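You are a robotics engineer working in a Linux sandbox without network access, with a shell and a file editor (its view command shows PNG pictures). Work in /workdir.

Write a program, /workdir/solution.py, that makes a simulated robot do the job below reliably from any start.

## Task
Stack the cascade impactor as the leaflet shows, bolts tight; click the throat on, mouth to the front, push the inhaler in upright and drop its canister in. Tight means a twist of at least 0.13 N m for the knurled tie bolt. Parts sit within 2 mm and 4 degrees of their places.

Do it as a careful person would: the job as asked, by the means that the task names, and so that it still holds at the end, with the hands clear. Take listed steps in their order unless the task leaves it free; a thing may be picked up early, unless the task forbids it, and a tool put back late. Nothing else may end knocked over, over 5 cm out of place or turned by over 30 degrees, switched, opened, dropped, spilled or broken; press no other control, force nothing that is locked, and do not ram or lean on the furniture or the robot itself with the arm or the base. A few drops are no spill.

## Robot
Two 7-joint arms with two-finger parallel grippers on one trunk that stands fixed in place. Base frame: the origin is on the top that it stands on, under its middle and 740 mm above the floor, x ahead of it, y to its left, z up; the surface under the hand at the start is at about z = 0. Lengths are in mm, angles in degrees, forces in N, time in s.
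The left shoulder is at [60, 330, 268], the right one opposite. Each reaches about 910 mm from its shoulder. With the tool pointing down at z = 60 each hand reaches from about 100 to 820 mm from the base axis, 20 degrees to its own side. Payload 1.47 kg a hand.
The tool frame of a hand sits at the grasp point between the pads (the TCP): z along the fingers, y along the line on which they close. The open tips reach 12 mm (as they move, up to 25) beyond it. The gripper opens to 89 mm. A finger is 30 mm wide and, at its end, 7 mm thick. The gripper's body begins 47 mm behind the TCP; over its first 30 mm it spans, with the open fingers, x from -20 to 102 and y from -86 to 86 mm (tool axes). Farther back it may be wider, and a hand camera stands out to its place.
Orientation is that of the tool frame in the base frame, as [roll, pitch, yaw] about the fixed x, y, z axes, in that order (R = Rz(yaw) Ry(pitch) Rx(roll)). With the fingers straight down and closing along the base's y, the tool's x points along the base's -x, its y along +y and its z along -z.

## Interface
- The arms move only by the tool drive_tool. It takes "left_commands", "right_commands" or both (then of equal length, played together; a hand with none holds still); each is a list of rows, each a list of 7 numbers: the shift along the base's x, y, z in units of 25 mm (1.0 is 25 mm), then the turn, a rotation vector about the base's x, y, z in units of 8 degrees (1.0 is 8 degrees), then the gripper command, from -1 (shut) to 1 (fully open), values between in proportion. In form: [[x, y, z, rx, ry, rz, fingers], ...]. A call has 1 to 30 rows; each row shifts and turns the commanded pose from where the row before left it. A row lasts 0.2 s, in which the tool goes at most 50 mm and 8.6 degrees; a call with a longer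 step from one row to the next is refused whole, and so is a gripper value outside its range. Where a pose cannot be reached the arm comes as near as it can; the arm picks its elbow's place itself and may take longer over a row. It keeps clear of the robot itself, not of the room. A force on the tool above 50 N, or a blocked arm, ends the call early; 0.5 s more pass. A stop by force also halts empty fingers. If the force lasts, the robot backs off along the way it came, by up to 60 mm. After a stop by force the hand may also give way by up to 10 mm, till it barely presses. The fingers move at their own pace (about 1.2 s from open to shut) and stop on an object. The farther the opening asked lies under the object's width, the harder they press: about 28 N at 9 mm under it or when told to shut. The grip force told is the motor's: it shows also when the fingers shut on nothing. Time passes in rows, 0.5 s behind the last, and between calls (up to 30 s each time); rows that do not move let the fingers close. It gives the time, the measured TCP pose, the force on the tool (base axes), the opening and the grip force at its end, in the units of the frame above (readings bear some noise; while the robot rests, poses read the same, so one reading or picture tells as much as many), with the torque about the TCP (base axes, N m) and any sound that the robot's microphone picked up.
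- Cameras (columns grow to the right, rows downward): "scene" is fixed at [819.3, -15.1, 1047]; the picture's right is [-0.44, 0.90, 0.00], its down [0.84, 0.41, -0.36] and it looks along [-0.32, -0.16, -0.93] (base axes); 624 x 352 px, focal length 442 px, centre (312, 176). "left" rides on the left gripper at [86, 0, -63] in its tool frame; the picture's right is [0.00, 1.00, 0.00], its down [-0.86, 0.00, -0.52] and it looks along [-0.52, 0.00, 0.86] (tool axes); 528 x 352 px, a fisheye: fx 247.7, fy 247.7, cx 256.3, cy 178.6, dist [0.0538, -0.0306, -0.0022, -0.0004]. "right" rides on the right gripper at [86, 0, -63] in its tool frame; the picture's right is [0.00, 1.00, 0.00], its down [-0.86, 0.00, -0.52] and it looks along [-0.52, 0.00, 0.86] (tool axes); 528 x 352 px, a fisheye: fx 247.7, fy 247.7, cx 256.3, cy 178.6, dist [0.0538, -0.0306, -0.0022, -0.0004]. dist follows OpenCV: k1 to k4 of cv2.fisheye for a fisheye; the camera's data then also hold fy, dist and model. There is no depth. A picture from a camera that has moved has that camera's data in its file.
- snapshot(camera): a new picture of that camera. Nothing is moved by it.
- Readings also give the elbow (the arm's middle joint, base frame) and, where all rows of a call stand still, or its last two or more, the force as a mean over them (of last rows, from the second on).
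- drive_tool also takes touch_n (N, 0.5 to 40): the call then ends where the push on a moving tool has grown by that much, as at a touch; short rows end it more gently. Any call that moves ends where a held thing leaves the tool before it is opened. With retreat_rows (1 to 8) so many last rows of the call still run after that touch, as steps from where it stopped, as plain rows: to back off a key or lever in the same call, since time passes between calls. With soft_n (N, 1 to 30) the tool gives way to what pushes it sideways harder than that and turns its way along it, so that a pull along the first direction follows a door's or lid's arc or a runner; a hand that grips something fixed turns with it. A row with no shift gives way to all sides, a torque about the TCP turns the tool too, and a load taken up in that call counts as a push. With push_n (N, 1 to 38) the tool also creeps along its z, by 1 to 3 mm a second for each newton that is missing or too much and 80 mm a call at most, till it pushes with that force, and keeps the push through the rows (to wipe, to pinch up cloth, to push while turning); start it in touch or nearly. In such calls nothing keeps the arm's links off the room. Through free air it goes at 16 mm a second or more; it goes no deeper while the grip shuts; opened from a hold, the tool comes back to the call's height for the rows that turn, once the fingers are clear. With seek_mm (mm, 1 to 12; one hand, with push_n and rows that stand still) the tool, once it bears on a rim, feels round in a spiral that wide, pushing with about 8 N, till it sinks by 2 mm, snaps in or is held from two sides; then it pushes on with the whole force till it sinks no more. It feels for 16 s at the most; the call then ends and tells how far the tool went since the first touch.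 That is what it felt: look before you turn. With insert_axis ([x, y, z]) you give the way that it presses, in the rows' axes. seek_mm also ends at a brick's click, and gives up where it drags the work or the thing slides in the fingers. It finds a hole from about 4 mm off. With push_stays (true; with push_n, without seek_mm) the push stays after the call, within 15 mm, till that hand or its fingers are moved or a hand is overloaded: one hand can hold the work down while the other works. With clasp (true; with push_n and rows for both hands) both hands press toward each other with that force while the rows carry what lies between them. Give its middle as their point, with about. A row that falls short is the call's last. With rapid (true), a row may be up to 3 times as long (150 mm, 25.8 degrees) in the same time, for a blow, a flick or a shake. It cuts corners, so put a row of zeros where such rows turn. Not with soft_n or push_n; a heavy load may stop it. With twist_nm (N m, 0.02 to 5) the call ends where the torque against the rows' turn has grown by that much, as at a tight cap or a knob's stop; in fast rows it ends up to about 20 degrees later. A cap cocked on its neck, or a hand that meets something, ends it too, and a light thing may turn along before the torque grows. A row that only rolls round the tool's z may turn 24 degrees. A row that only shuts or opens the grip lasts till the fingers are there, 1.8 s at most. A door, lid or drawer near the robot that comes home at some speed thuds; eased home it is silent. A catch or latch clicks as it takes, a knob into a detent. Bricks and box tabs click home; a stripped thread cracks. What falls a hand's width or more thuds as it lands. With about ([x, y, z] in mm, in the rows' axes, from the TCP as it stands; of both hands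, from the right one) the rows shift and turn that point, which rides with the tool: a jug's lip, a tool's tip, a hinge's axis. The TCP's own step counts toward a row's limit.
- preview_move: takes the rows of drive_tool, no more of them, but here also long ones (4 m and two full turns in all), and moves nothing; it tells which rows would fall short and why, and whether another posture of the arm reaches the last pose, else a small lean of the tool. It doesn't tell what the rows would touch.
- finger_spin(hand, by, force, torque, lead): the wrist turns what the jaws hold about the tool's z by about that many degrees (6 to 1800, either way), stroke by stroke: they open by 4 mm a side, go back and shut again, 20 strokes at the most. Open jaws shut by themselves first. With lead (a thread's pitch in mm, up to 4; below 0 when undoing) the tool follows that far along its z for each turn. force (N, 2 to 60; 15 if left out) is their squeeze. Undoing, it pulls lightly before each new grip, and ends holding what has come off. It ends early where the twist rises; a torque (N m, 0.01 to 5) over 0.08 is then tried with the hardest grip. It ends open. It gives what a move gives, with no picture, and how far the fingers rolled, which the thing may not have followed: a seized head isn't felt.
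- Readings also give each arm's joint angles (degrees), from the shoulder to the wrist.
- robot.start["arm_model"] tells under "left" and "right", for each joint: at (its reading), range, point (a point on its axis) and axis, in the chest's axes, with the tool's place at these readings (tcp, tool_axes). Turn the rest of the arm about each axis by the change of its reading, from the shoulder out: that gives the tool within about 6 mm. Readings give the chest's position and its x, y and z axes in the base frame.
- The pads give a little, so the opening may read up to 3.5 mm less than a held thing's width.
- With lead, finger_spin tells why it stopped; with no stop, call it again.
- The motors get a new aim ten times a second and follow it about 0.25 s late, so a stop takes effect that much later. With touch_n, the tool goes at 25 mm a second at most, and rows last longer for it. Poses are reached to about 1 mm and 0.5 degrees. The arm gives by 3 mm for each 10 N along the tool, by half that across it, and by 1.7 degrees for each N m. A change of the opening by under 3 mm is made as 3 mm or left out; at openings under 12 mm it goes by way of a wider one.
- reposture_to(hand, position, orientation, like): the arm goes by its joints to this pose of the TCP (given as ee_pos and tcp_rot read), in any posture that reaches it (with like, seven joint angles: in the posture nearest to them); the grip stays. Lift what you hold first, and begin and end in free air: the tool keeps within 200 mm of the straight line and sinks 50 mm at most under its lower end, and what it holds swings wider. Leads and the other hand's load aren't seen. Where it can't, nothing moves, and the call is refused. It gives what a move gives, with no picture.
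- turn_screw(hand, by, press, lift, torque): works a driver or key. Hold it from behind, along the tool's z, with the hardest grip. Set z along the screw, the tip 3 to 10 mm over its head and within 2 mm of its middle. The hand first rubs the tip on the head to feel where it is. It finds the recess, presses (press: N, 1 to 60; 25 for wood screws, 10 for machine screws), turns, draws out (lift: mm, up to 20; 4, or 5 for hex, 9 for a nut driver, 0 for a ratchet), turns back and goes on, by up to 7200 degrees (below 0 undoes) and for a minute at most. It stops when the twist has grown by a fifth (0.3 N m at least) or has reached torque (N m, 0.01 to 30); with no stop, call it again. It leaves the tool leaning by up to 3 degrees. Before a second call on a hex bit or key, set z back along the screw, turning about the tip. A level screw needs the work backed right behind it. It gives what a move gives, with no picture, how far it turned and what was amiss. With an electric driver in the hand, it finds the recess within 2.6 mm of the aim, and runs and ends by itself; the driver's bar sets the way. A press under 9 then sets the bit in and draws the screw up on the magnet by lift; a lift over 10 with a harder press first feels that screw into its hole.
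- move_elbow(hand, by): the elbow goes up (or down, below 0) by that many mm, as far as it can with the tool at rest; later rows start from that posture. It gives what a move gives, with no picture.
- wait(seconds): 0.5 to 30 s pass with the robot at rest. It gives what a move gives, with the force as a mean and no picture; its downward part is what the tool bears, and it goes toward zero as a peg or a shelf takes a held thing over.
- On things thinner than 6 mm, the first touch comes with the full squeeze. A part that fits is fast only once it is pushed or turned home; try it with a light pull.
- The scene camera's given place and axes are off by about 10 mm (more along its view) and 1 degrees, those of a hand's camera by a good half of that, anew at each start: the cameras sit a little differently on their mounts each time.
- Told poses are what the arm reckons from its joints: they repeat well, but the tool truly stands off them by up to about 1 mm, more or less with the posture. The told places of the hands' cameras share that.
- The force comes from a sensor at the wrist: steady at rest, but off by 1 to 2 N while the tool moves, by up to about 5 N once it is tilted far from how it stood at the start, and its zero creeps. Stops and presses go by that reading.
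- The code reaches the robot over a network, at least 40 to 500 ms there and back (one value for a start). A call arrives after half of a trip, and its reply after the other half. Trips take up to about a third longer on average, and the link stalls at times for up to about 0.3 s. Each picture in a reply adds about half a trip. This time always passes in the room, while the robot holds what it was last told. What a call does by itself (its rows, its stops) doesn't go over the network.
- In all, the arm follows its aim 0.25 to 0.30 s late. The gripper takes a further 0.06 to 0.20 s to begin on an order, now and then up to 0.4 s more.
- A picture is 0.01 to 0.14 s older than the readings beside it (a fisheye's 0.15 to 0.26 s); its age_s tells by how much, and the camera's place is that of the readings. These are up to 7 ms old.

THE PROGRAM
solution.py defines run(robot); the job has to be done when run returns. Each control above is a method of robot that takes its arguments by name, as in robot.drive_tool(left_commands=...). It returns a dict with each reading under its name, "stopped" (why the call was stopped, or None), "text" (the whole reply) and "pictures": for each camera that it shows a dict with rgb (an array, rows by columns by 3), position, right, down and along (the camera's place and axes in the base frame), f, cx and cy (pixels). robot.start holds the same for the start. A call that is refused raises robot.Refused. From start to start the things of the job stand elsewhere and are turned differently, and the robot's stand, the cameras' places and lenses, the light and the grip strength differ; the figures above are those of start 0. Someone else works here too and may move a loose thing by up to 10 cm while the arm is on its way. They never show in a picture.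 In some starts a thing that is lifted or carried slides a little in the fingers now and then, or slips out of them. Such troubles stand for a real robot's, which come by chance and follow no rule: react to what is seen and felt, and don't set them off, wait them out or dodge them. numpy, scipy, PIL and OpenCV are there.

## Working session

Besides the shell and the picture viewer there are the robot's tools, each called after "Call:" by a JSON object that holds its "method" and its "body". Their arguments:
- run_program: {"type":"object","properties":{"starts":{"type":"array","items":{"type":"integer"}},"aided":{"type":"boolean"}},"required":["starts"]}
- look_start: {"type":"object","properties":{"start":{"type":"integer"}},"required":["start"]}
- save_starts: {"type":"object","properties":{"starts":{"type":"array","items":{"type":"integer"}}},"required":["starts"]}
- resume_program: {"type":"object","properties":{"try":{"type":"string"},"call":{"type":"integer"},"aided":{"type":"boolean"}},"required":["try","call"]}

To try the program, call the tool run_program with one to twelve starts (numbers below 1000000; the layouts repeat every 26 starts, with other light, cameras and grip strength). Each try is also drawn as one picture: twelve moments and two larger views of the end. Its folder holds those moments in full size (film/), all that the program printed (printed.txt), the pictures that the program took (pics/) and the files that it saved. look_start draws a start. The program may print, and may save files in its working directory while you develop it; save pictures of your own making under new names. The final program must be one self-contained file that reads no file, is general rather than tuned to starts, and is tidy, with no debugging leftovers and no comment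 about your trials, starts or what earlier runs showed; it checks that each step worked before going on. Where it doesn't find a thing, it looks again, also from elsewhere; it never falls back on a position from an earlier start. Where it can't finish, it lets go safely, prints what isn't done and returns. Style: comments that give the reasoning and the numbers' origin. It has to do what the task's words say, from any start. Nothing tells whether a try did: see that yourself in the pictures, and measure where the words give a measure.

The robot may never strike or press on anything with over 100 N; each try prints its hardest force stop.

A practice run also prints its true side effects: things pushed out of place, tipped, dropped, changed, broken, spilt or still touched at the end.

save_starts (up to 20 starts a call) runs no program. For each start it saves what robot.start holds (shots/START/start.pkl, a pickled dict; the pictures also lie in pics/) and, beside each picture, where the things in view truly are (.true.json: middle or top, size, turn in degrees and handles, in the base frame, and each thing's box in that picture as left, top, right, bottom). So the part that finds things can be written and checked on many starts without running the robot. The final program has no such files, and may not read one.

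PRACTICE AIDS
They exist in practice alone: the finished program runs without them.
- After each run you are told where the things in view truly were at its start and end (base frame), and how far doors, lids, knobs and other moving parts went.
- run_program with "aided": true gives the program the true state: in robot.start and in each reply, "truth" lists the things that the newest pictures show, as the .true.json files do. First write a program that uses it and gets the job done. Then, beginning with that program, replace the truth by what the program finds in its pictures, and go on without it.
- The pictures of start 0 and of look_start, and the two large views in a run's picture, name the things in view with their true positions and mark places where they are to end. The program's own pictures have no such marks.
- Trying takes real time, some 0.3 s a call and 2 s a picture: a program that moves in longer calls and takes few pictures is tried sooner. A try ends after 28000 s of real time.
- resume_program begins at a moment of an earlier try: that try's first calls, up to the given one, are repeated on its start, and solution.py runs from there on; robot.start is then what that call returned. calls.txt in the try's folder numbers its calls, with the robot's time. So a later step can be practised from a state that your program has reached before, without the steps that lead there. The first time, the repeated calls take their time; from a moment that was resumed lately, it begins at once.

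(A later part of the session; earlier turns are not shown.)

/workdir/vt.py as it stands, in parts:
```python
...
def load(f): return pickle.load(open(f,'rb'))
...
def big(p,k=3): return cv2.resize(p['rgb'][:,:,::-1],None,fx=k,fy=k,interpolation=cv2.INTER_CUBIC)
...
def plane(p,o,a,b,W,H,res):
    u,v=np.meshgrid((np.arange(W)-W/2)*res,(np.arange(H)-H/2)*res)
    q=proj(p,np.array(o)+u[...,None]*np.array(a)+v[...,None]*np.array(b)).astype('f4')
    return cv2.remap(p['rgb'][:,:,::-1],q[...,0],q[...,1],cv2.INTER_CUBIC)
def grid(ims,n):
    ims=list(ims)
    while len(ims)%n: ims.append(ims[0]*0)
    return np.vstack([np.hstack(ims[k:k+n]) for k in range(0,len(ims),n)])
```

View /workdir/v/a.png

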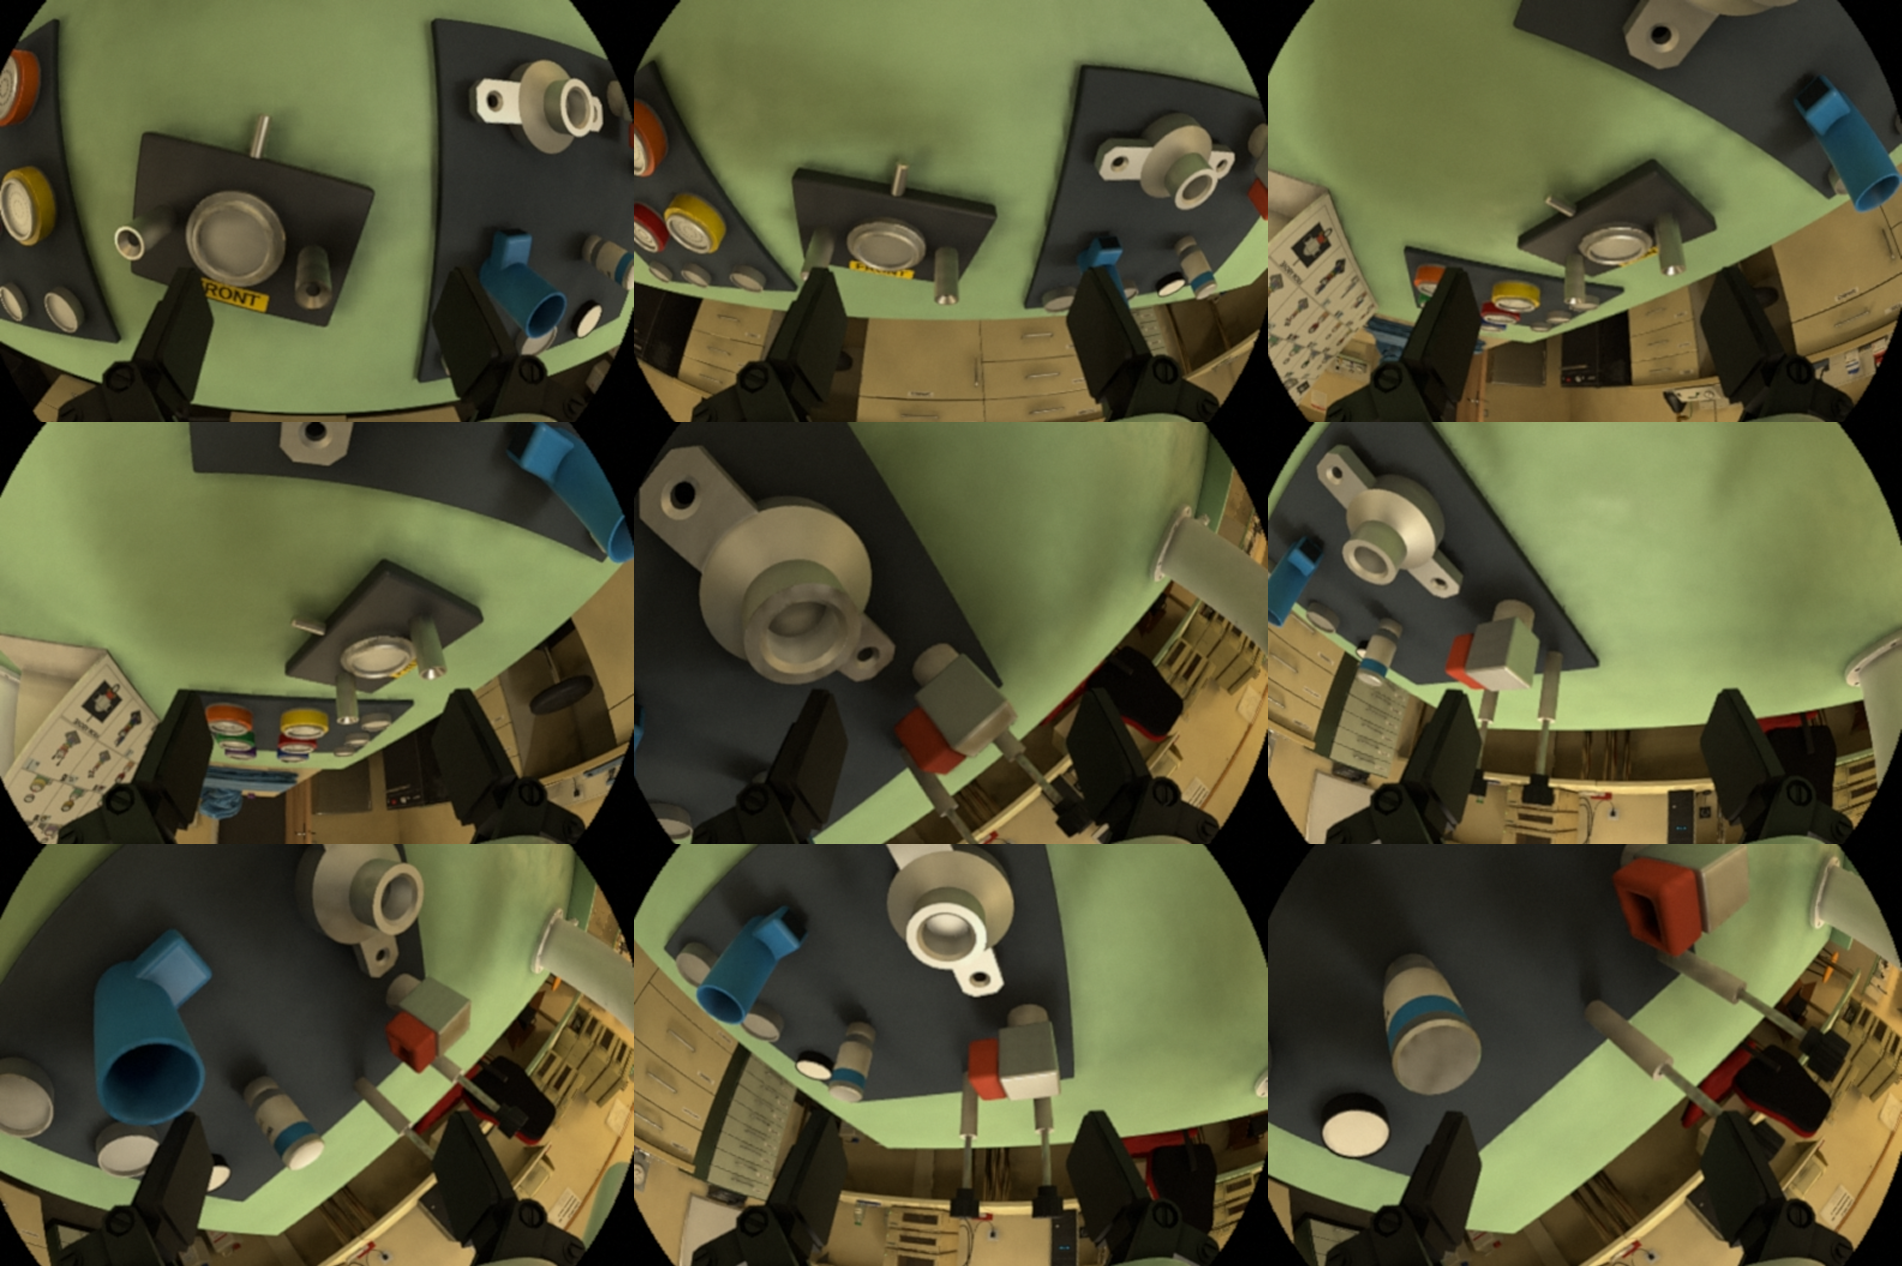

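```bash
cd /workdir; python3 -c "
from vt import *
ims=[]
for i in (0,6,11,13,17,2):
    s=load(f'shots/{i}/start.pkl')
    im=plane(s['pictures']['scene'],[330,-100,0],[0,1,0],[1,0,0],630,480,1.9)
    def P(x,y): return (int((y+100)/1.9+315),int((x-330)/1.9+240))
    for x,y in ((0,0),(60,330),(60,-330)): cv2.circle(im,P(x,y),5,(0,0,255),2)
    for h in ('left','right'): cv2.circle(im,P(*s[h+'_ee_pos'][:2]),5,(255,0,0),2)
    cv2.putText(im,str(i),(5,25),0,1,(0,0,255),2)
    ims.append(im)
cv2.imwrite('v/a.png',grid(ims,3))
"
python3 -c "
import pickle,numpy as np
for i in range(26):
    s=pickle.load(open(f'shots/{i}/start.pkl','rb'))
    print(i,s['left_joint angles'],s['right_joint angles'],[ (round(s['pictures'][h]['f']),round(s['pictures'][h]['cx']),round(s['pictures'][h]['cy'])) for h in ('left','right')])
"
```

```text
0 [23.7, 4.3, 13.3, 104.1, -1.0, 71.7, -142.8] [64.9, -54.3, -34.9, 128.2, -28.0, 99.4, -142.1] [(248, 256, 179), (248, 256, 179)]
1 [26.5, 5.3, 11.5, 94.8, -1.1, 80.0, -141.8] [71.3, -46.5, -40.2, 127.4, -28.0, 91.3, -139.5] [(248, 256, 179), (248, 256, 179)]
2 [12.4, 4.9, 17.6, 97.4, -1.7, 77.8, -149.8] [71.5, -54.7, -38.4, 128.3, -30.8, 98.4, -137.9] [(248, 256, 179), (248, 256, 179)]
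3 [27.4, 17.1, 11.4, 79.9, -3.4, 83.3, -141.3] [74.1, -47.8, -38.8, 121.5, -27.9, 98.1, -138.7] [(248, 256, 179), (248, 256, 179)]
4 [26.0, 7.5, 13.7, 98.1, -1.8, 74.6, -139.9] [65.7, -53.8, -35.5, 128.5, -28.2, 98.5, -141.6] [(248, 256, 179), (248, 256, 179)]
5 [3.1, 11.9, 28.8, 82.3, -5.7, 87.2, -148.3] [60.7, -38.7, -48.3, 123.5, -28.0, 85.2, -158.0] [(248, 256, 179), (248, 256, 179)]
6 [33.6, 11.0, 8.4, 90.2, -1.6, 78.9, -137.7] [-64.3, -19.7, 43.5, 115.2, 13.7, 79.7, 155.0] [(248, 256, 179), (248, 256, 179)]
7 [26.1, 5.0, 10.7, 108.4, -1.0, 66.6, -142.9] [-51.1, -16.8, 27.2, 123.2, 8.0, 72.0, 152.6] [(248, 256, 179), (248, 256, 179)]
8 [27.8, 5.1, 9.9, 94.9, -0.9, 80.1, -142.2] [-56.7, -12.0, 41.9, 115.0, 8.4, 74.1, 162.3] [(248, 256, 179), (248, 256, 179)]
9 [25.5, 9.7, 15.6, 81.5, -2.6, 89.1, -139.1] [70.7, -48.1, -39.8, 128.3, -28.5, 91.9, -139.5] [(248, 256, 179), (248, 256, 179)]
10 [32.5, -8.9, 7.5, 117.3, 1.3, 71.3, -140.4] [71.0, -48.1, -40.4, 129.3, -29.0, 91.0, -139.1] [(248, 256, 179), (248, 256, 179)]
11 [22.9, 5.1, 14.0, 108.4, -1.4, 66.6, -142.6] [-60.4, -29.1, 29.1, 122.9, 13.8, 83.3, 143.9] [(248, 256, 179), (248, 256, 179)]
12 [26.9, 9.4, 14.1, 83.8, -2.3, 87.1, -139.2] [-41.3, -30.0, 26.3, 124.6, 12.9, 83.0, 160.1] [(248, 256, 179), (248, 256, 179)]
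13 [44.5, -15.9, 3.7, 109.8, 1.0, 86.0, -132.0] [71.1, -47.6, -41.4, 130.9, -29.2, 88.6, -139.0] [(248, 256, 179), (248, 256, 179)]
14 [21.1, 16.8, 20.4, 82.1, -5.8, 82.2, -138.6] [74.4, -49.2, -38.6, 121.5, -28.4, 99.1, -138.2] [(248, 256, 179), (248, 256, 179)]
15 [32.9, -9.6, 6.7, 112.0, 1.1, 77.5, -140.7] [72.0, -46.1, -41.4, 128.8, -28.5, 89.2, -139.0] [(248, 256, 179), (248, 256, 179)]
16 [46.3, -11.4, -6.5, 107.8, -1.3, 83.6, -139.9] [-48.2, -36.5, 30.1, 131.2, 17.5, 81.9, 154.3] [(248, 256, 179), (248, 256, 179)]
17 [60.7, -21.7, -21.6, 115.1, -7.8, 85.3, -138.8] [63.1, -37.7, -24.9, 122.2, -14.9, 92.7, -137.5] [(248, 256, 179), (248, 256, 179)]
18 [32.5, -7.5, 8.4, 114.7, 1.2, 72.8, -139.4] [-59.4, -36.2, 45.7, 126.2, 25.4, 81.7, 156.4] [(248, 256, 179), (248, 256, 179)]
19 [31.2, -6.4, 10.5, 113.6, 1.2, 72.5, -138.7] [71.4, -56.0, -38.3, 129.0, -31.2, 98.8, -137.7] [(248, 256, 179), (248, 256, 179)]
20 [32.3, -8.6, 7.9, 116.4, 1.2, 72.1, -140.2] [85.8, -47.3, -47.8, 115.9, -33.3, 98.5, -136.7] [(248, 256, 179), (248, 256, 179)]
21 [44.8, -14.5, 4.1, 108.1, 1.0, 86.4, -131.3] [62.4, -39.0, -46.6, 126.5, -27.3, 83.5, -153.6] [(248, 256, 179), (248, 256, 179)]
22 [26.5, 5.0, 10.1, 108.5, -0.9, 66.6, -142.9] [-50.1, -15.2, 28.8, 122.4, 7.7, 71.2, 155.3] [(248, 256, 179), (248, 256, 179)]
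23 [27.9, 4.4, 9.2, 101.5, -0.7, 74.0, -142.6] [74.3, -51.3, -38.1, 122.4, -29.3, 100.5, -137.8] [(248, 256, 179), (248, 256, 179)]
24 [26.4, 7.2, 13.1, 94.7, -1.6, 78.4, -140.3] [-29.4, -10.7, 18.7, 118.4, 3.6, 71.8, 167.8] [(248, 256, 179), (248, 256, 179)]
25 [42.1, -18.6, 4.2, 111.8, 1.4, 86.8, -133.9] [-39.6, -25.8, 19.3, 121.9, 8.3, 82.7, 156.8] [(248, 256, 179), (248, 256, 179)]
```

View /workdir/v/a.png

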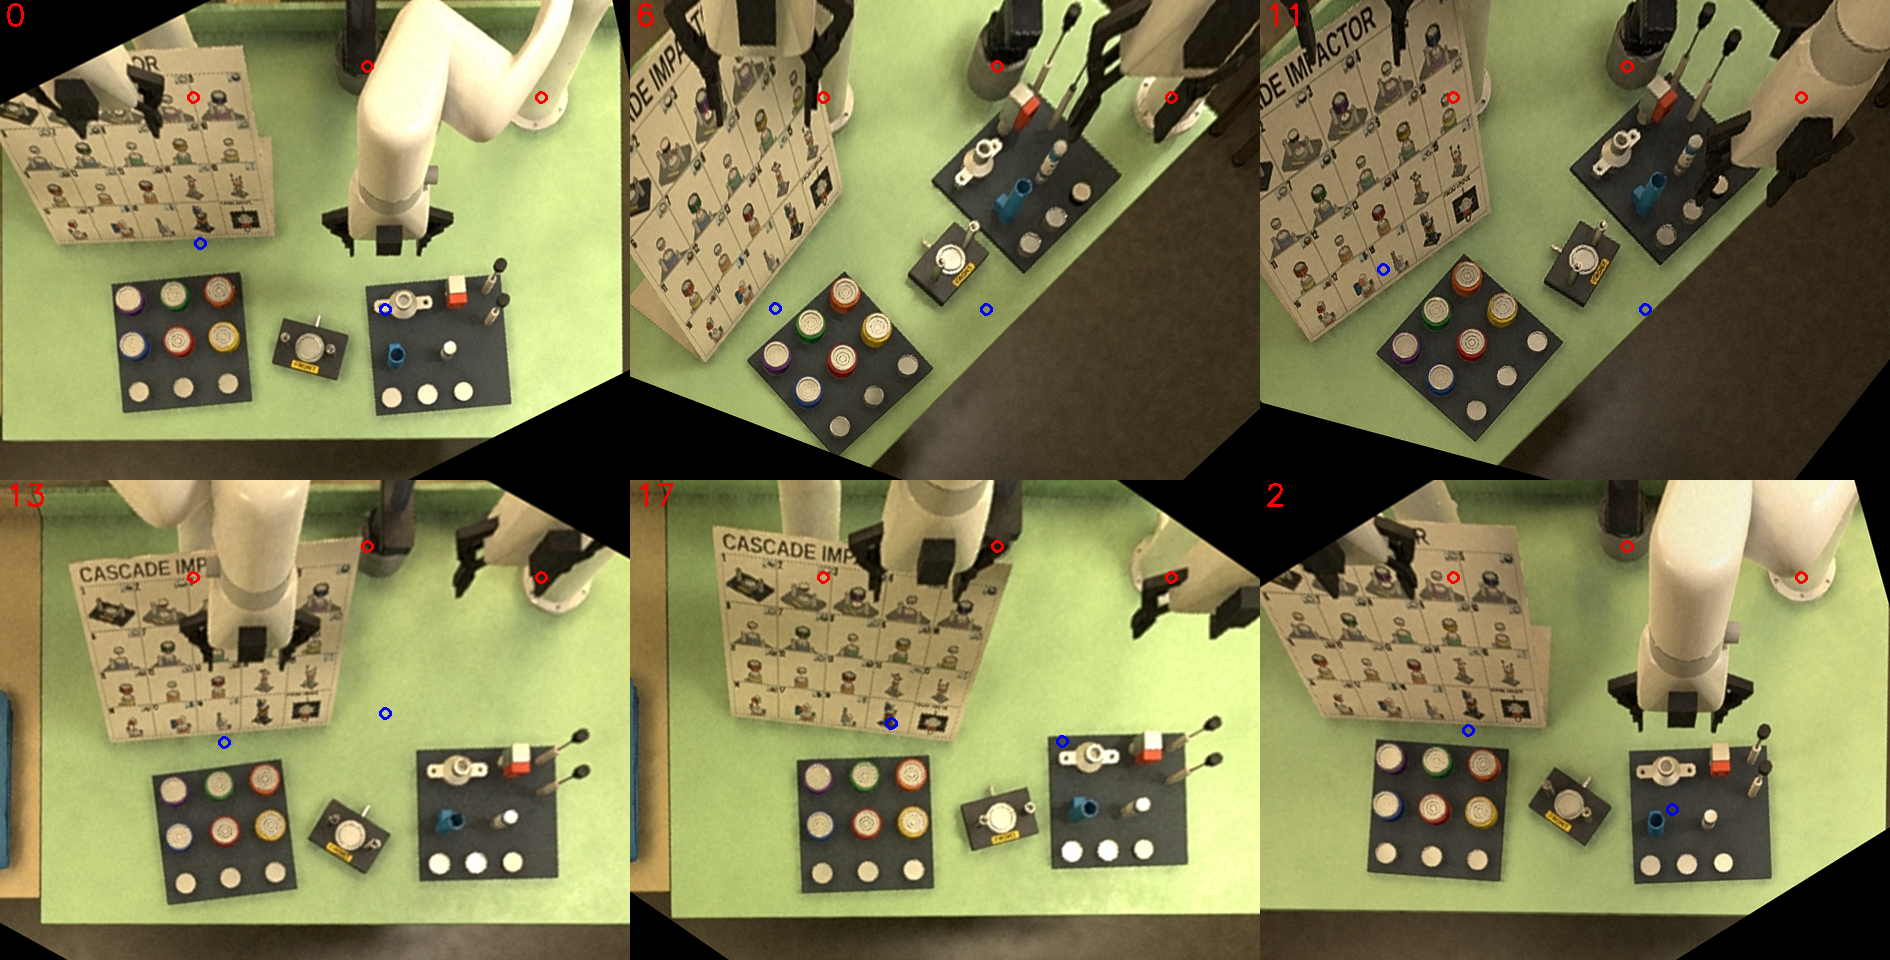

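```bash
cd /workdir; cat > lib0.py <<'EOF'
import numpy as np, cv2, pickle, math
from scipy.spatial.transform import Rotation as Rot
np.set_printoptions(precision=2,suppress=True,linewidth=150)
def R_of(rpy): return Rot.from_euler('xyz',rpy,degrees=True).as_matrix()
def rpy_of(R): return Rot.from_matrix(R).as_euler('xyz',degrees=True).tolist()
def Rz(a): return Rot.from_euler('z',a,degrees=True).as_matrix()
def Ry(a): return Rot.from_euler('y',a,degrees=True).as_matrix()
def Rx(a): return Rot.from_euler('x',a,degrees=True).as_matrix()
DOWN=R_of([180,0,180])
CAM=np.array([86,0,-63.])
def ori(yaw,pitch=0): return Rz(yaw)@Ry(-pitch)@DOWN
def gcmd(w): return float(np.clip(2*w/88.8-1,-1,1))
class Bot:
    def __init__(s,robot):
        s.r=robot; s.last=robot.start; s.n=0
        s.G={h:(1.0 if s.last[h+'_opening']>85 else -1.0 if s.last[h+'_grip_force']>10 else gcmd(s.last[h+'_opening'])) for h in ('left','right')}
    def pos(s,h): return np.array(s.last[h+'_ee_pos'])
    def rot(s,h): return R_of(s.last[h+'_tcp_rot'])
    def F(s,h): return np.array(s.last[h+'_force'])
    def yaw(s,h):
        sg=1 if h=='left' else -1; p=s.pos(h); R=s.rot(h)
        y=math.degrees(math.atan2(R[1,1],R[0,1]))-90
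        g=sg*s.last[h+'_joint angles'][6]+math.degrees(math.atan2(p[1]-330*sg,p[0]-60))+180
        return y+360*round((g-y)/360)
    def send(s,h,rows,**kw):
        for i in range(0,len(rows),30):
            s.last=s.r.drive_tool(**{h+'_commands':[[float(v) for v in r] for r in rows[i:i+30]]},**kw)
            if s.last['stopped']: print('STOP',s.last['stopped']); break
        return s.last
    def move(s,h,p,yaw=None,pitch=0,g=None,step=40,astep=8,hold=0,**kw):
        p=np.array(p,float); R0=s.rot(h); y0=s.yaw(h); yaw=y0 if yaw is None else yaw
        if g is not None: s.G[h]=g
        d=p-s.pos(h); L0=Rz(-y0)@R0; rv=Rot.from_matrix(ori(0,pitch)@L0.T).as_rotvec()
        n=max(1,math.ceil(np.linalg.norm(d)/step),math.ceil(math.hypot(np.degrees(np.linalg.norm(rv)),yaw-y0)/astep))
        Rs=[Rz(y0+(yaw-y0)*i/n)@Rot.from_rotvec(rv*i/n).as_matrix()@L0 for i in range(n+1)]
        rows=[list(d/n/25)+list(np.degrees(Rot.from_matrix(Rs[i+1]@Rs[i].T).as_rotvec())/8)+[s.G[h]] for i in range(n)]+[[0]*6+[s.G[h]]]*hold
        return s.send(h,rows,**kw)
    def shift(s,h,d,step=40,hold=0,**kw):
        d=np.array(d,float); n=max(1,math.ceil(np.linalg.norm(d)/step))
        return s.send(h,[list(d/n/25)+[0,0,0,s.G[h]]]*n+[[0]*6+[s.G[h]]]*hold,**kw)
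    def grip(s,h,w,n=2):
        s.G[h]=gcmd(w); return s.send(h,[[0]*6+[s.G[h]]]*n)
    def snap(s,c,name=None):
        r=s.r.snapshot(camera=c); p=r['pictures'][c]
        if name:
            d=dict(p)
            if c!='scene': d.update(tcp=s.pos(c),R=s.rot(c),opening=s.last[c+'_opening'],hand=c)
            pickle.dump(d,open(name+'.pkl','wb'))
        return p
    def st(s,h,t=''):
        L=s.last; print(t,'t',L['clock'],h,L[h+'_ee_pos'],L[h+'_tcp_rot'],'F',L[h+'_force'],'M',L[h+'_ft_torque'],'op',L[h+'_opening'],L[h+'_grip_force'],{k:v for k,v in L.items() if 'sound' in k or 'hear' in k})
    def over(s,h,p,yaw,pitch=0,z=200):
        q=s.pos(h); z=max(z,p[2])
        if q[2]<z-5: s.shift(h,[0,0,z-q[2]])
        s.move(h,[p[0],p[1],z],yaw,pitch)
        if z>p[2]: s.move(h,p,yaw,pitch)
def look(b,h,T,dist,yaw,pitch,name,off=0,z=200):
    # pitch: tilt of the line of sight from straight down
    R=ori(yaw,pitch-31.3+off)
    al=Rz(yaw)@Ry(-pitch)@np.array([0,0,-1.])
    p=np.array(T)-al*dist-R@CAM
    b.over(h,p,yaw,pitch-31.3+off,z); b.shift(h,[0,0,0])
    print(name,p.round(),b.pos(h)-p,b.last[h+'_joint angles'])
    b.snap(h,name)
EOF
cat > main.py <<'EOF'
def run(robot):
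    b=Bot(robot)
    h='left'
    b.over(h,[330,30,50],180)
    b.st(h)
    for w in (89,70,54,36,28,20,10,0):
        b.grip(h,w); b.move(h,[330,30,30],180); b.snap(h,'fing%d'%w)
        r=b.shift(h,[0,0,-25],step=1,touch_n=3); b.st(h,'touch %d'%w)
        if w==89: print(r['text'])
        b.shift(h,[0,0,10]); b.st(h,'   up')
    b.move(h,[330,30,50],180)
    for d in (.3,.3,.3,-.3,-.3,-.3,1,-1,0,0):
        b.shift(h,[d,d,0]); print(d,b.pos(h),b.last[h+'_tcp_rot'])
    b.grip(h,89)
    B=[529,-98,20]
    look(b,h,[459,77,30],130,180,0,'cone0',10)
    look(b,h,[459,77,30],150,90,30,'cone1')
    look(b,h,[459,77,30],170,180,60,'cone2')
    look(b,h,[557,61,40],140,180,0,'inh0',10)
    look(b,h,[557,61,30],170,10,50,'inh1')
    look(b,h,[557,61,30],190,95,65,'inh2')
    look(b,h,[553,158,40],160,95,55,'can0')
    look(b,h,[625,160,20],130,180,10,'cups0',10)
    look(b,h,[625,160,20],150,10,50,'cups1')
    look(b,h,[440,164,40],190,150,55,'thr1')
    look(b,h,[440,164,40],150,95,15,'thr0',0)
    look(b,h,[440,164,40],190,95,60,'thr2',0)
    look(b,h,[455,228,90],220,10,60,'bolt1',z=230)
    look(b,h,[455,228,135],130,180,0,'bolt0',10,z=230)
    look(b,h,[455,228,90],220,275,60,'bolt2',z=230)
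    look(b,h,B,190,90,30,'lbase0',z=230)
    look(b,h,B,190,180,30,'lbase1')
    look(b,h,B,190,0,30,'lbase2')
    look(b,h,B,190,255,30,'lbase3')
    b.over(h,[350,250,280],150)
    h='right'
    b.move(h,[480,-300,300],b.yaw(h))
    look(b,h,B,150,255,10,'base0',10)
    look(b,h,B,170,165,55,'base1')
    look(b,h,B,170,345,55,'base2')
    look(b,h,B,160,90,30,'base3')
    S=[520,-262,25]
    look(b,h,S,120,180,0,'st0',10)
    look(b,h,S,150,270,60,'st1')
    look(b,h,S,130,90,35,'st2')
    look(b,h,[606,-256,15],120,180,5,'cup0',10)
    look(b,h,[606,-256,15],140,270,55,'cup1')
EOF
cat lib0.py main.py > solution.py
```

```text
(no output)
```

Call:
{"method": "run_program", "body": {"starts": [0]}}

```text
start 0: the program ran to its end; ended at 322 s after 198 calls; force stops 0; side effects: none; picture: runs/006_start0/film.png
truly, at the start (base frame, mm): impactor base middle [529.0, -98.0, 26.0], turned 75.0 degrees; black filter cassette middle [624.0, 190.0, 14.0], turned 95.0 degrees; purple impactor stage middle [448.0, -441.0, 19.0], turned 95.0 degrees; collection cup middle [629.0, 122.0, 14.0], turned 95.0 degrees; blue impactor stage middle [535.0, -433.0, 19.0], turned 95.0 degrees; collection cup middle [635.0, 55.0, 14.0], turned 95.0 degrees; green impactor stage middle [440.0, -355.0, 19.0], turned 95.0 degrees; collection cup middle [606.0, -256.0, 14.0], turned 95.0 degrees; yellow impactor stage middle [520.0, -262.0, 19.0], turned 95.0 degrees; collection cup middle [614.0, -340.0, 14.0], turned 95.0 degrees; orange impactor stage middle [433.0, -270.0, 19.0], turned 95.0 degrees; collection cup middle [621.0, -425.0, 14.0], turned 95.0 degrees; red impactor stage middle [527.0, -348.0, 19.0], turned 95.0 degrees; inlet cone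 middle [459.0, 77.0, 26.0], turned 95.0 degrees; test inhaler middle [557.0, 61.0, 36.0], turned 95.0 degrees; test canister middle [553.0, 158.0, 36.0], turned 95.0 degrees
truly, at the end (base frame, mm): impactor base middle [529.0, -98.0, 26.0], turned 75.0 degrees; black filter cassette middle [624.0, 190.0, 14.0], turned 95.0 degrees; purple impactor stage middle [448.0, -441.0, 19.0], turned 95.0 degrees; collection cup middle [629.0, 122.0, 14.0], turned 95.0 degrees; blue impactor stage middle [535.0, -433.0, 19.0], turned 95.0 degrees; collection cup middle [635.0, 55.0, 14.0], turned 95.0 degrees; green impactor stage middle [440.0, -355.0, 19.0], turned 95.0 degrees; collection cup middle [606.0, -256.0, 14.0], turned 95.0 degrees; yellow impactor stage middle [520.0, -262.0, 19.0], turned 95.0 degrees; collection cup middle [614.0, -340.0, 14.0], turned 95.0 degrees; orange impactor stage middle [433.0, -270.0, 19.0], turned 95.0 degrees; collection cup middle [621.0, -425.0, 14.0], turned 95.0 degrees; red impactor stage middle [527.0, -348.0, 19.0], turned 95.0 degrees; inlet cone middle [459.0, 77.0, 26.0], turned 95.0 degrees; test inhaler middle [557.0, 61.0, 36.0], turned 95.0 degrees; test canister middle [553.0, 158.0, 36.0], turned 95.0 degrees
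9  50.5] [-179.8, 0.1, 0.0]
cone0 [402.  77.  70.] [ 0.04  0.1  -0.76] [3.4, 3.6, 32.7, 147.9, -51.3, 18.1, 83.2]
cone1 [459.  87.  95.] [-0.2   0.55 -0.07] [24.1, 10.4, 7.0, 128.4, -0.3, 40.7, -59.1]
cone2 [501.  77. 101.] [-0.84  0.4  -0.64] [25.2, 36.3, -0.9, 86.8, 12.1, 83.6, 20.1]
inh0 [500.  61.  90.] [ 0.34 -0.2   0.24] [35.1, 12.7, -2.7, 132.1, -32.0, 20.0, 61.1]
inh1 [529.  56. 107.] [ 0.63  0.26 -0.67] [28.7, 15.9, 4.3, 122.6, -27.8, 30.4, -114.7]
inh2 [563.  -4. 106.] [ 0.47 -0.15  0.6 ] [50.4, 60.8, -17.8, 47.6, -8.4, 97.0, -45.8]
can0 [555. 131. 109.] [0.45 1.39 0.65] [51.0, 32.1, -26.1, 97.2, -6.8, 66.4, -54.7]
cups0 [576. 160.  69.] [-0.19  0.    0.11] [51.2, 24.7, -32.3, 121.3, 18.5, 28.3, 6.8]
cups1 [612. 158.  84.] [-0.05  0.2  -0.52] [35.7, 23.9, -17.3, 118.4, -6.6, 22.8, -143.4]
thr1 [485. 138. 126.] [0.04 0.68 0.04] [52.1, 27.8, -32.0, 100.1, 10.8, 79.7, -14.1]
thr0 [438. 190. 100.] [-0.23  0.66  0.12] [67.5, -5.0, -52.7, 146.0, 21.0, 33.3, -87.4]
thr2 [445. 105. 121.] [ 0.27 -0.37 -0.54] [65.0, 20.6, -27.4, 112.1, -12.3, 69.9, -41.6]
bolt1 [371. 213. 186.] [ 0.05 -0.27  0.06] [65.4, -48.6, -35.3, 163.3, -61.4, 54.2, -98.0]
bolt0 [398. 228. 175.] [-0.26 -0.2  -0.06] [28.9, -33.1, -10.9, 162.3, -24.2, 32.2, 37.6]
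bolt2 [448. 313. 186.] [0.19 0.39 0.66] [15.7, -11.8, -26.5, 138.4, 27.7, 58.0, 68.7]
lbase0 [ 529. -108.  120.] [-0.5  -0.25  0.09] [38.4, 38.9, 6.1, 80.3, -3.2, 60.0, -45.3]
lbase1 [539. -98. 120.] [ 0.35 -0.2   1.09] [48.9, 39.3, -9.5, 79.8, 5.9, 60.4, 38.6]
lbase2 [519. -98. 120.] [0.05 0.7  0.09] [27.8, 39.2, 20.4, 81.7, -13.2, 62.9, -129.5]
lbase3 [532. -88. 120.] [-0.51  0.3  -0.61] [57.3, 39.2, -21.1, 82.1, 13.8, 61.7, 108.8]
base0 [ 517. -142.   89.] [-0.81  0.58  0.11] [76.4, 24.3, -58.8, 125.6, 45.5, 43.6, -88.4]
base1 [ 563. -107.   94.] [ 0.11 -0.79  0.01] [55.6, 56.2, -59.3, 79.2, 52.4, 95.2, 7.3]
base2 [495. -89.  94.] [ 0.89 -0.81 -0.59] [89.9, 18.0, -56.8, 136.1, -10.2, 18.9, -119.1]
base3 [529. -93.  94.] [-0.6  -0.15  0.27] [90.8, 61.8, -82.1, 108.8, 63.8, 74.3, 77.5]
st0 [ 463. -262.   55.] [-0.76  0.    0.24] [91.5, 16.5, -67.6, 152.1, 67.3, 5.7, -38.7]
st1 [ 520. -238.   86.] [-0.6   0.18  0.06] [76.0, 33.5, -58.0, 119.5, 1.2, 51.9, -70.9]
st2 [ 520. -247.   74.] [-0.1  -0.22  0.03] [81.7, 54.2, -82.0, 123.7, 65.5, 67.3, 55.5]
cup0 [ 552. -256.   50.] [-0.2  -0.2   0.06] [74.3, 35.5, -61.5, 131.5, 64.4, 27.3, -35.8]
cup1 [ 606. -245.   72.] [-0.7  -0.21 -0.98] [60.8, 46.4, -53.2, 101.6, 15.4, 54.6, -83.8]
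```

```bash
cd /workdir; head -62 runs/006_start0/printed.txt | cut -c1-200;  python3 -c "
from vt import *
d='runs/006_start0/'
N='cone0 cone1 cone2 inh0 inh1 inh2 can0 cups0 cups1'.split()
cv2.imwrite('v/a.png',grid([big(load(d+n+'.pkl'),1.2) for n in N],3))
N='thr0 thr1 thr2 bolt0 bolt1 bolt2 base0 base1 base2'.split()
cv2.imwrite('v/b.png',grid([big(load(d+n+'.pkl'),1.2) for n in N],3))
"
```

```text
 t 7.0 left [329.7, 29.4, 50.3] [179.9, 0.2, -0.3] F [-0.2, 0.1, -0.1] M [-0.01, -0.03, -0.01] op 88.8 0.2 {}
STOP stopped in row 21 (left hand): the force on the tool changed by as much as was asked; the commanded pose now lies on the row's line, as far along as the tool got
touch 89 t 14.8 left [331.0, 29.1, 12.2] [-179.9, 0.1, 0.2] F [0.0, 0.7, 1.3] M [-0.05, 0.0, 0.01] op 88.8 0.0 {}
clock: 14.8
left_ee_pos: [331.0, 29.1, 12.2]
left_tcp_rot: [-179.9, 0.1, 0.2]
left_force: [0.0, 0.7, 1.3]
left_ft_torque: [-0.05, 0.0, 0.01]
left_opening: 88.8
left_grip_force: 0.0
left_joint angles: [24.4, 14.7, 21.9, 142.3, -13.1, 24.8, 57.8]
left_elbow: [162.1, 261.8, 539.0]
right_ee_pos: [337.0, -317.1, 350.3]
right_tcp_rot: [-180.0, -0.1, 179.9]
right_force: [0.0, -0.1, -0.1]
right_ft_torque: [0.01, 0.01, 0.0]
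right_opening: 88.8
right_grip_force: 0.0
right_joint angles: [64.9, -54.3, -34.9, 128.2, -28.0, 99.4, -142.1]
right_elbow: [-2.9, -536.0, 473.9]
left joints allow a turn about the tool's z of: [270.0, -130.0]
chest position: [0.1, 0.0, 267.9]
chest axes: [[1.0, 0.0, 0.0], [0.0, 1.0, 0.0], [0.0, 0.0, 1.0]]
stopped in row 21 (left hand): the force on the tool changed by as much as was asked; the commanded pose now lies on the row's line, as far along as the tool got
   up t 15.8 left [330.1, 29.4, 21.8] [-179.8, 0.1, 0.2] F [0.0, -0.2, 0.2] M [0.02, -0.01, 0.0] op 88.8 0.0 {}
STOP stopped in row 14 (left hand): the force on the tool changed by as much as was asked; the commanded pose now lies on the row's line, as far along as the tool got
touch 70 t 22.6 left [330.5, 30.0, 18.6] [179.8, -0.1, -0.3] F [0.2, 0.1, 0.5] M [0.01, 0.02, 0.0] op 70.0 0.3 {}
   up t 23.8 left [330.7, 30.6, 28.8] [179.8, -0.1, -0.3] F [0.1, -0.2, 0.0] M [0.02, 0.01, 0.0] op 70.0 0.0 {}
STOP stopped in row 10 (left hand): the force on the tool changed by as much as was asked; the commanded pose now lies on the row's line, as far along as the tool got
touch 54 t 29.7 left [329.7, 29.6, 22.0] [-179.8, 0.1, 0.2] F [-0.1, 0.2, 0.7] M [0.01, -0.01, 0.01] op 54.0 0.1 {}
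   up t 30.7 left [329.2, 29.9, 31.9] [-179.8, 0.1, 0.2] F [0.0, -0.2, 0.2] M [0.03, -0.01, -0.01] op 54.0 0.0 {}
STOP stopped in row 8 (left hand): the force on the tool changed by as much as was asked; the commanded pose now lies on the row's line, as far along as the tool got
touch 36 t 36.2 left [330.5, 29.9, 24.3] [179.8, -0.1, 0.2] F [0.1, -0.3, 0.9] M [0.02, -0.01, 0.0] op 36.1 0.0 {}
   up t 37.2 left [330.2, 30.6, 33.9] [179.8, -0.1, 0.2] F [0.1, 0.1, -0.1] M [-0.01, 0.01, -0.01] op 36.1 0.0 {}
STOP stopped in row 8 (left hand): the force on the tool changed by as much as was asked; the commanded pose now lies on the row's line, as far along as the tool got
touch 28 t 42.5 left [330.0, 29.3, 25.1] [179.8, 0.0, -0.1] F [-0.1, -0.1, 0.3] M [0.02, 0.01, 0.0] op 28.0 0.1 {}
   up t 43.6 left [329.7, 30.4, 34.6] [-179.8, 0.1, 0.0] F [0.0, -0.1, -0.3] M [0.02, 0.0, 0.01] op 28.0 0.1 {}
STOP stopped in row 8 (left hand): the force on the tool changed by as much as was asked; the commanded pose now lies on the row's line, as far along as the tool got
touch 20 t 49.1 left [330.9, 29.4, 25.1] [179.8, -0.1, 0.0] F [0.4, -0.2, 0.6] M [0.04, 0.04, 0.0] op 19.9 0.0 {}
   up t 50.2 left [330.3, 30.3, 34.9] [179.8, -0.1, 0.0] F [0.0, -0.2, -0.2] M [0.03, 0.0, 0.0] op 19.9 0.1 {}
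STOP stopped in row 7 (left hand): the force on the tool changed by as much as was asked; the commanded pose now lies on the row's line, as far along as the tool got
touch 10 t 55.5 left [330.3, 29.3, 24.9] [-179.8, 0.1, 0.0] F [0.0, -0.2, 0.2] M [0.03, -0.01, 0.0] op 10.1 0.1 {}
   up t 56.6 left [330.3, 29.7, 34.5] [-179.8, 0.1, 0.0] F [0.1, -0.1, -0.1] M [0.02, 0.01, 0.0] op 10.1 0.1 {}
STOP stopped in row 9 (left hand): the force on the tool changed by as much as was asked; the commanded pose now lies on the row's line, as far along as the tool got
touch 0 t 62.1 left [329.8, 29.9, 24.2] [179.8, 0.0, 0.0] F [0.2, 0.2, 0.5] M [0.02, 0.04, -0.01] op 0.0 23.0 {}
   up t 63.2 left [329.8, 30.3, 34.2] [179.8, -0.1, 0.1] F [0.1, -0.1, -0.2] M [0.02, 0.01, 0.0] op 0.0 22.3 {}
0.3 [329.5  29.9  49.3] [-179.8, 0.1, 0.0]
0.3 [330.6  30.4  49.4] [-179.8, 0.1, 0.0]
0.3 [330.5  30.3  49.4] [-179.8, 0.1, 0.0]
-0.3 [330.5  30.3  49.4] [-179.8, 0.1, 0.0]
-0.3 [330.5  30.3  49.4] [-179.8, 0.1, 0.0]
-0.3 [329.7  29.8  49.2] [-179.8, 0.1, 0.0]
1 [330.7  30.3  49.5] [-179.8, 0.1, 0.0]
-1 [329.6  29.8  50.5] [-179.8, 0.1, 0.0]
0 [329.7  29.9  50.5] [-179.8, 0.1, 0.0]
0 [329.7  29.9  50.5] [-179.8, 0.1, 0.0]
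cone0 [402.  77.  70.] [ 0.04  0.1  -0.76] [3.4, 3.6, 32.7, 147.9, -51.3, 18.1, 83.2]
cone1 [459.  87.  95.] [-0.2   0.55 -0.07] [24.1, 10.4, 7.0, 128.4, -0.3, 40.7, -59.1]
cone2 [501.  77. 101.] [-0.84  0.4  -0.64] [25.2, 36.3, -0.9, 86.8, 12.1, 83.6, 20.1]
inh0 [500.  61.  90.] [ 0.34 -0.2   0.24] [35.1, 12.7, -2.7, 132.1, -32.0, 20.0, 61.1]
inh1 [529.  56. 107.] [ 0.63  0.26 -0.67] [28.7, 15.9, 4.3, 122.6, -27.8, 30.4, -114.7]
inh2 [563.  -4. 106.] [ 0.47 -0.15  0.6 ] [50.4, 60.8, -17.8, 47.6, -8.4, 97.0, -45.8]
```

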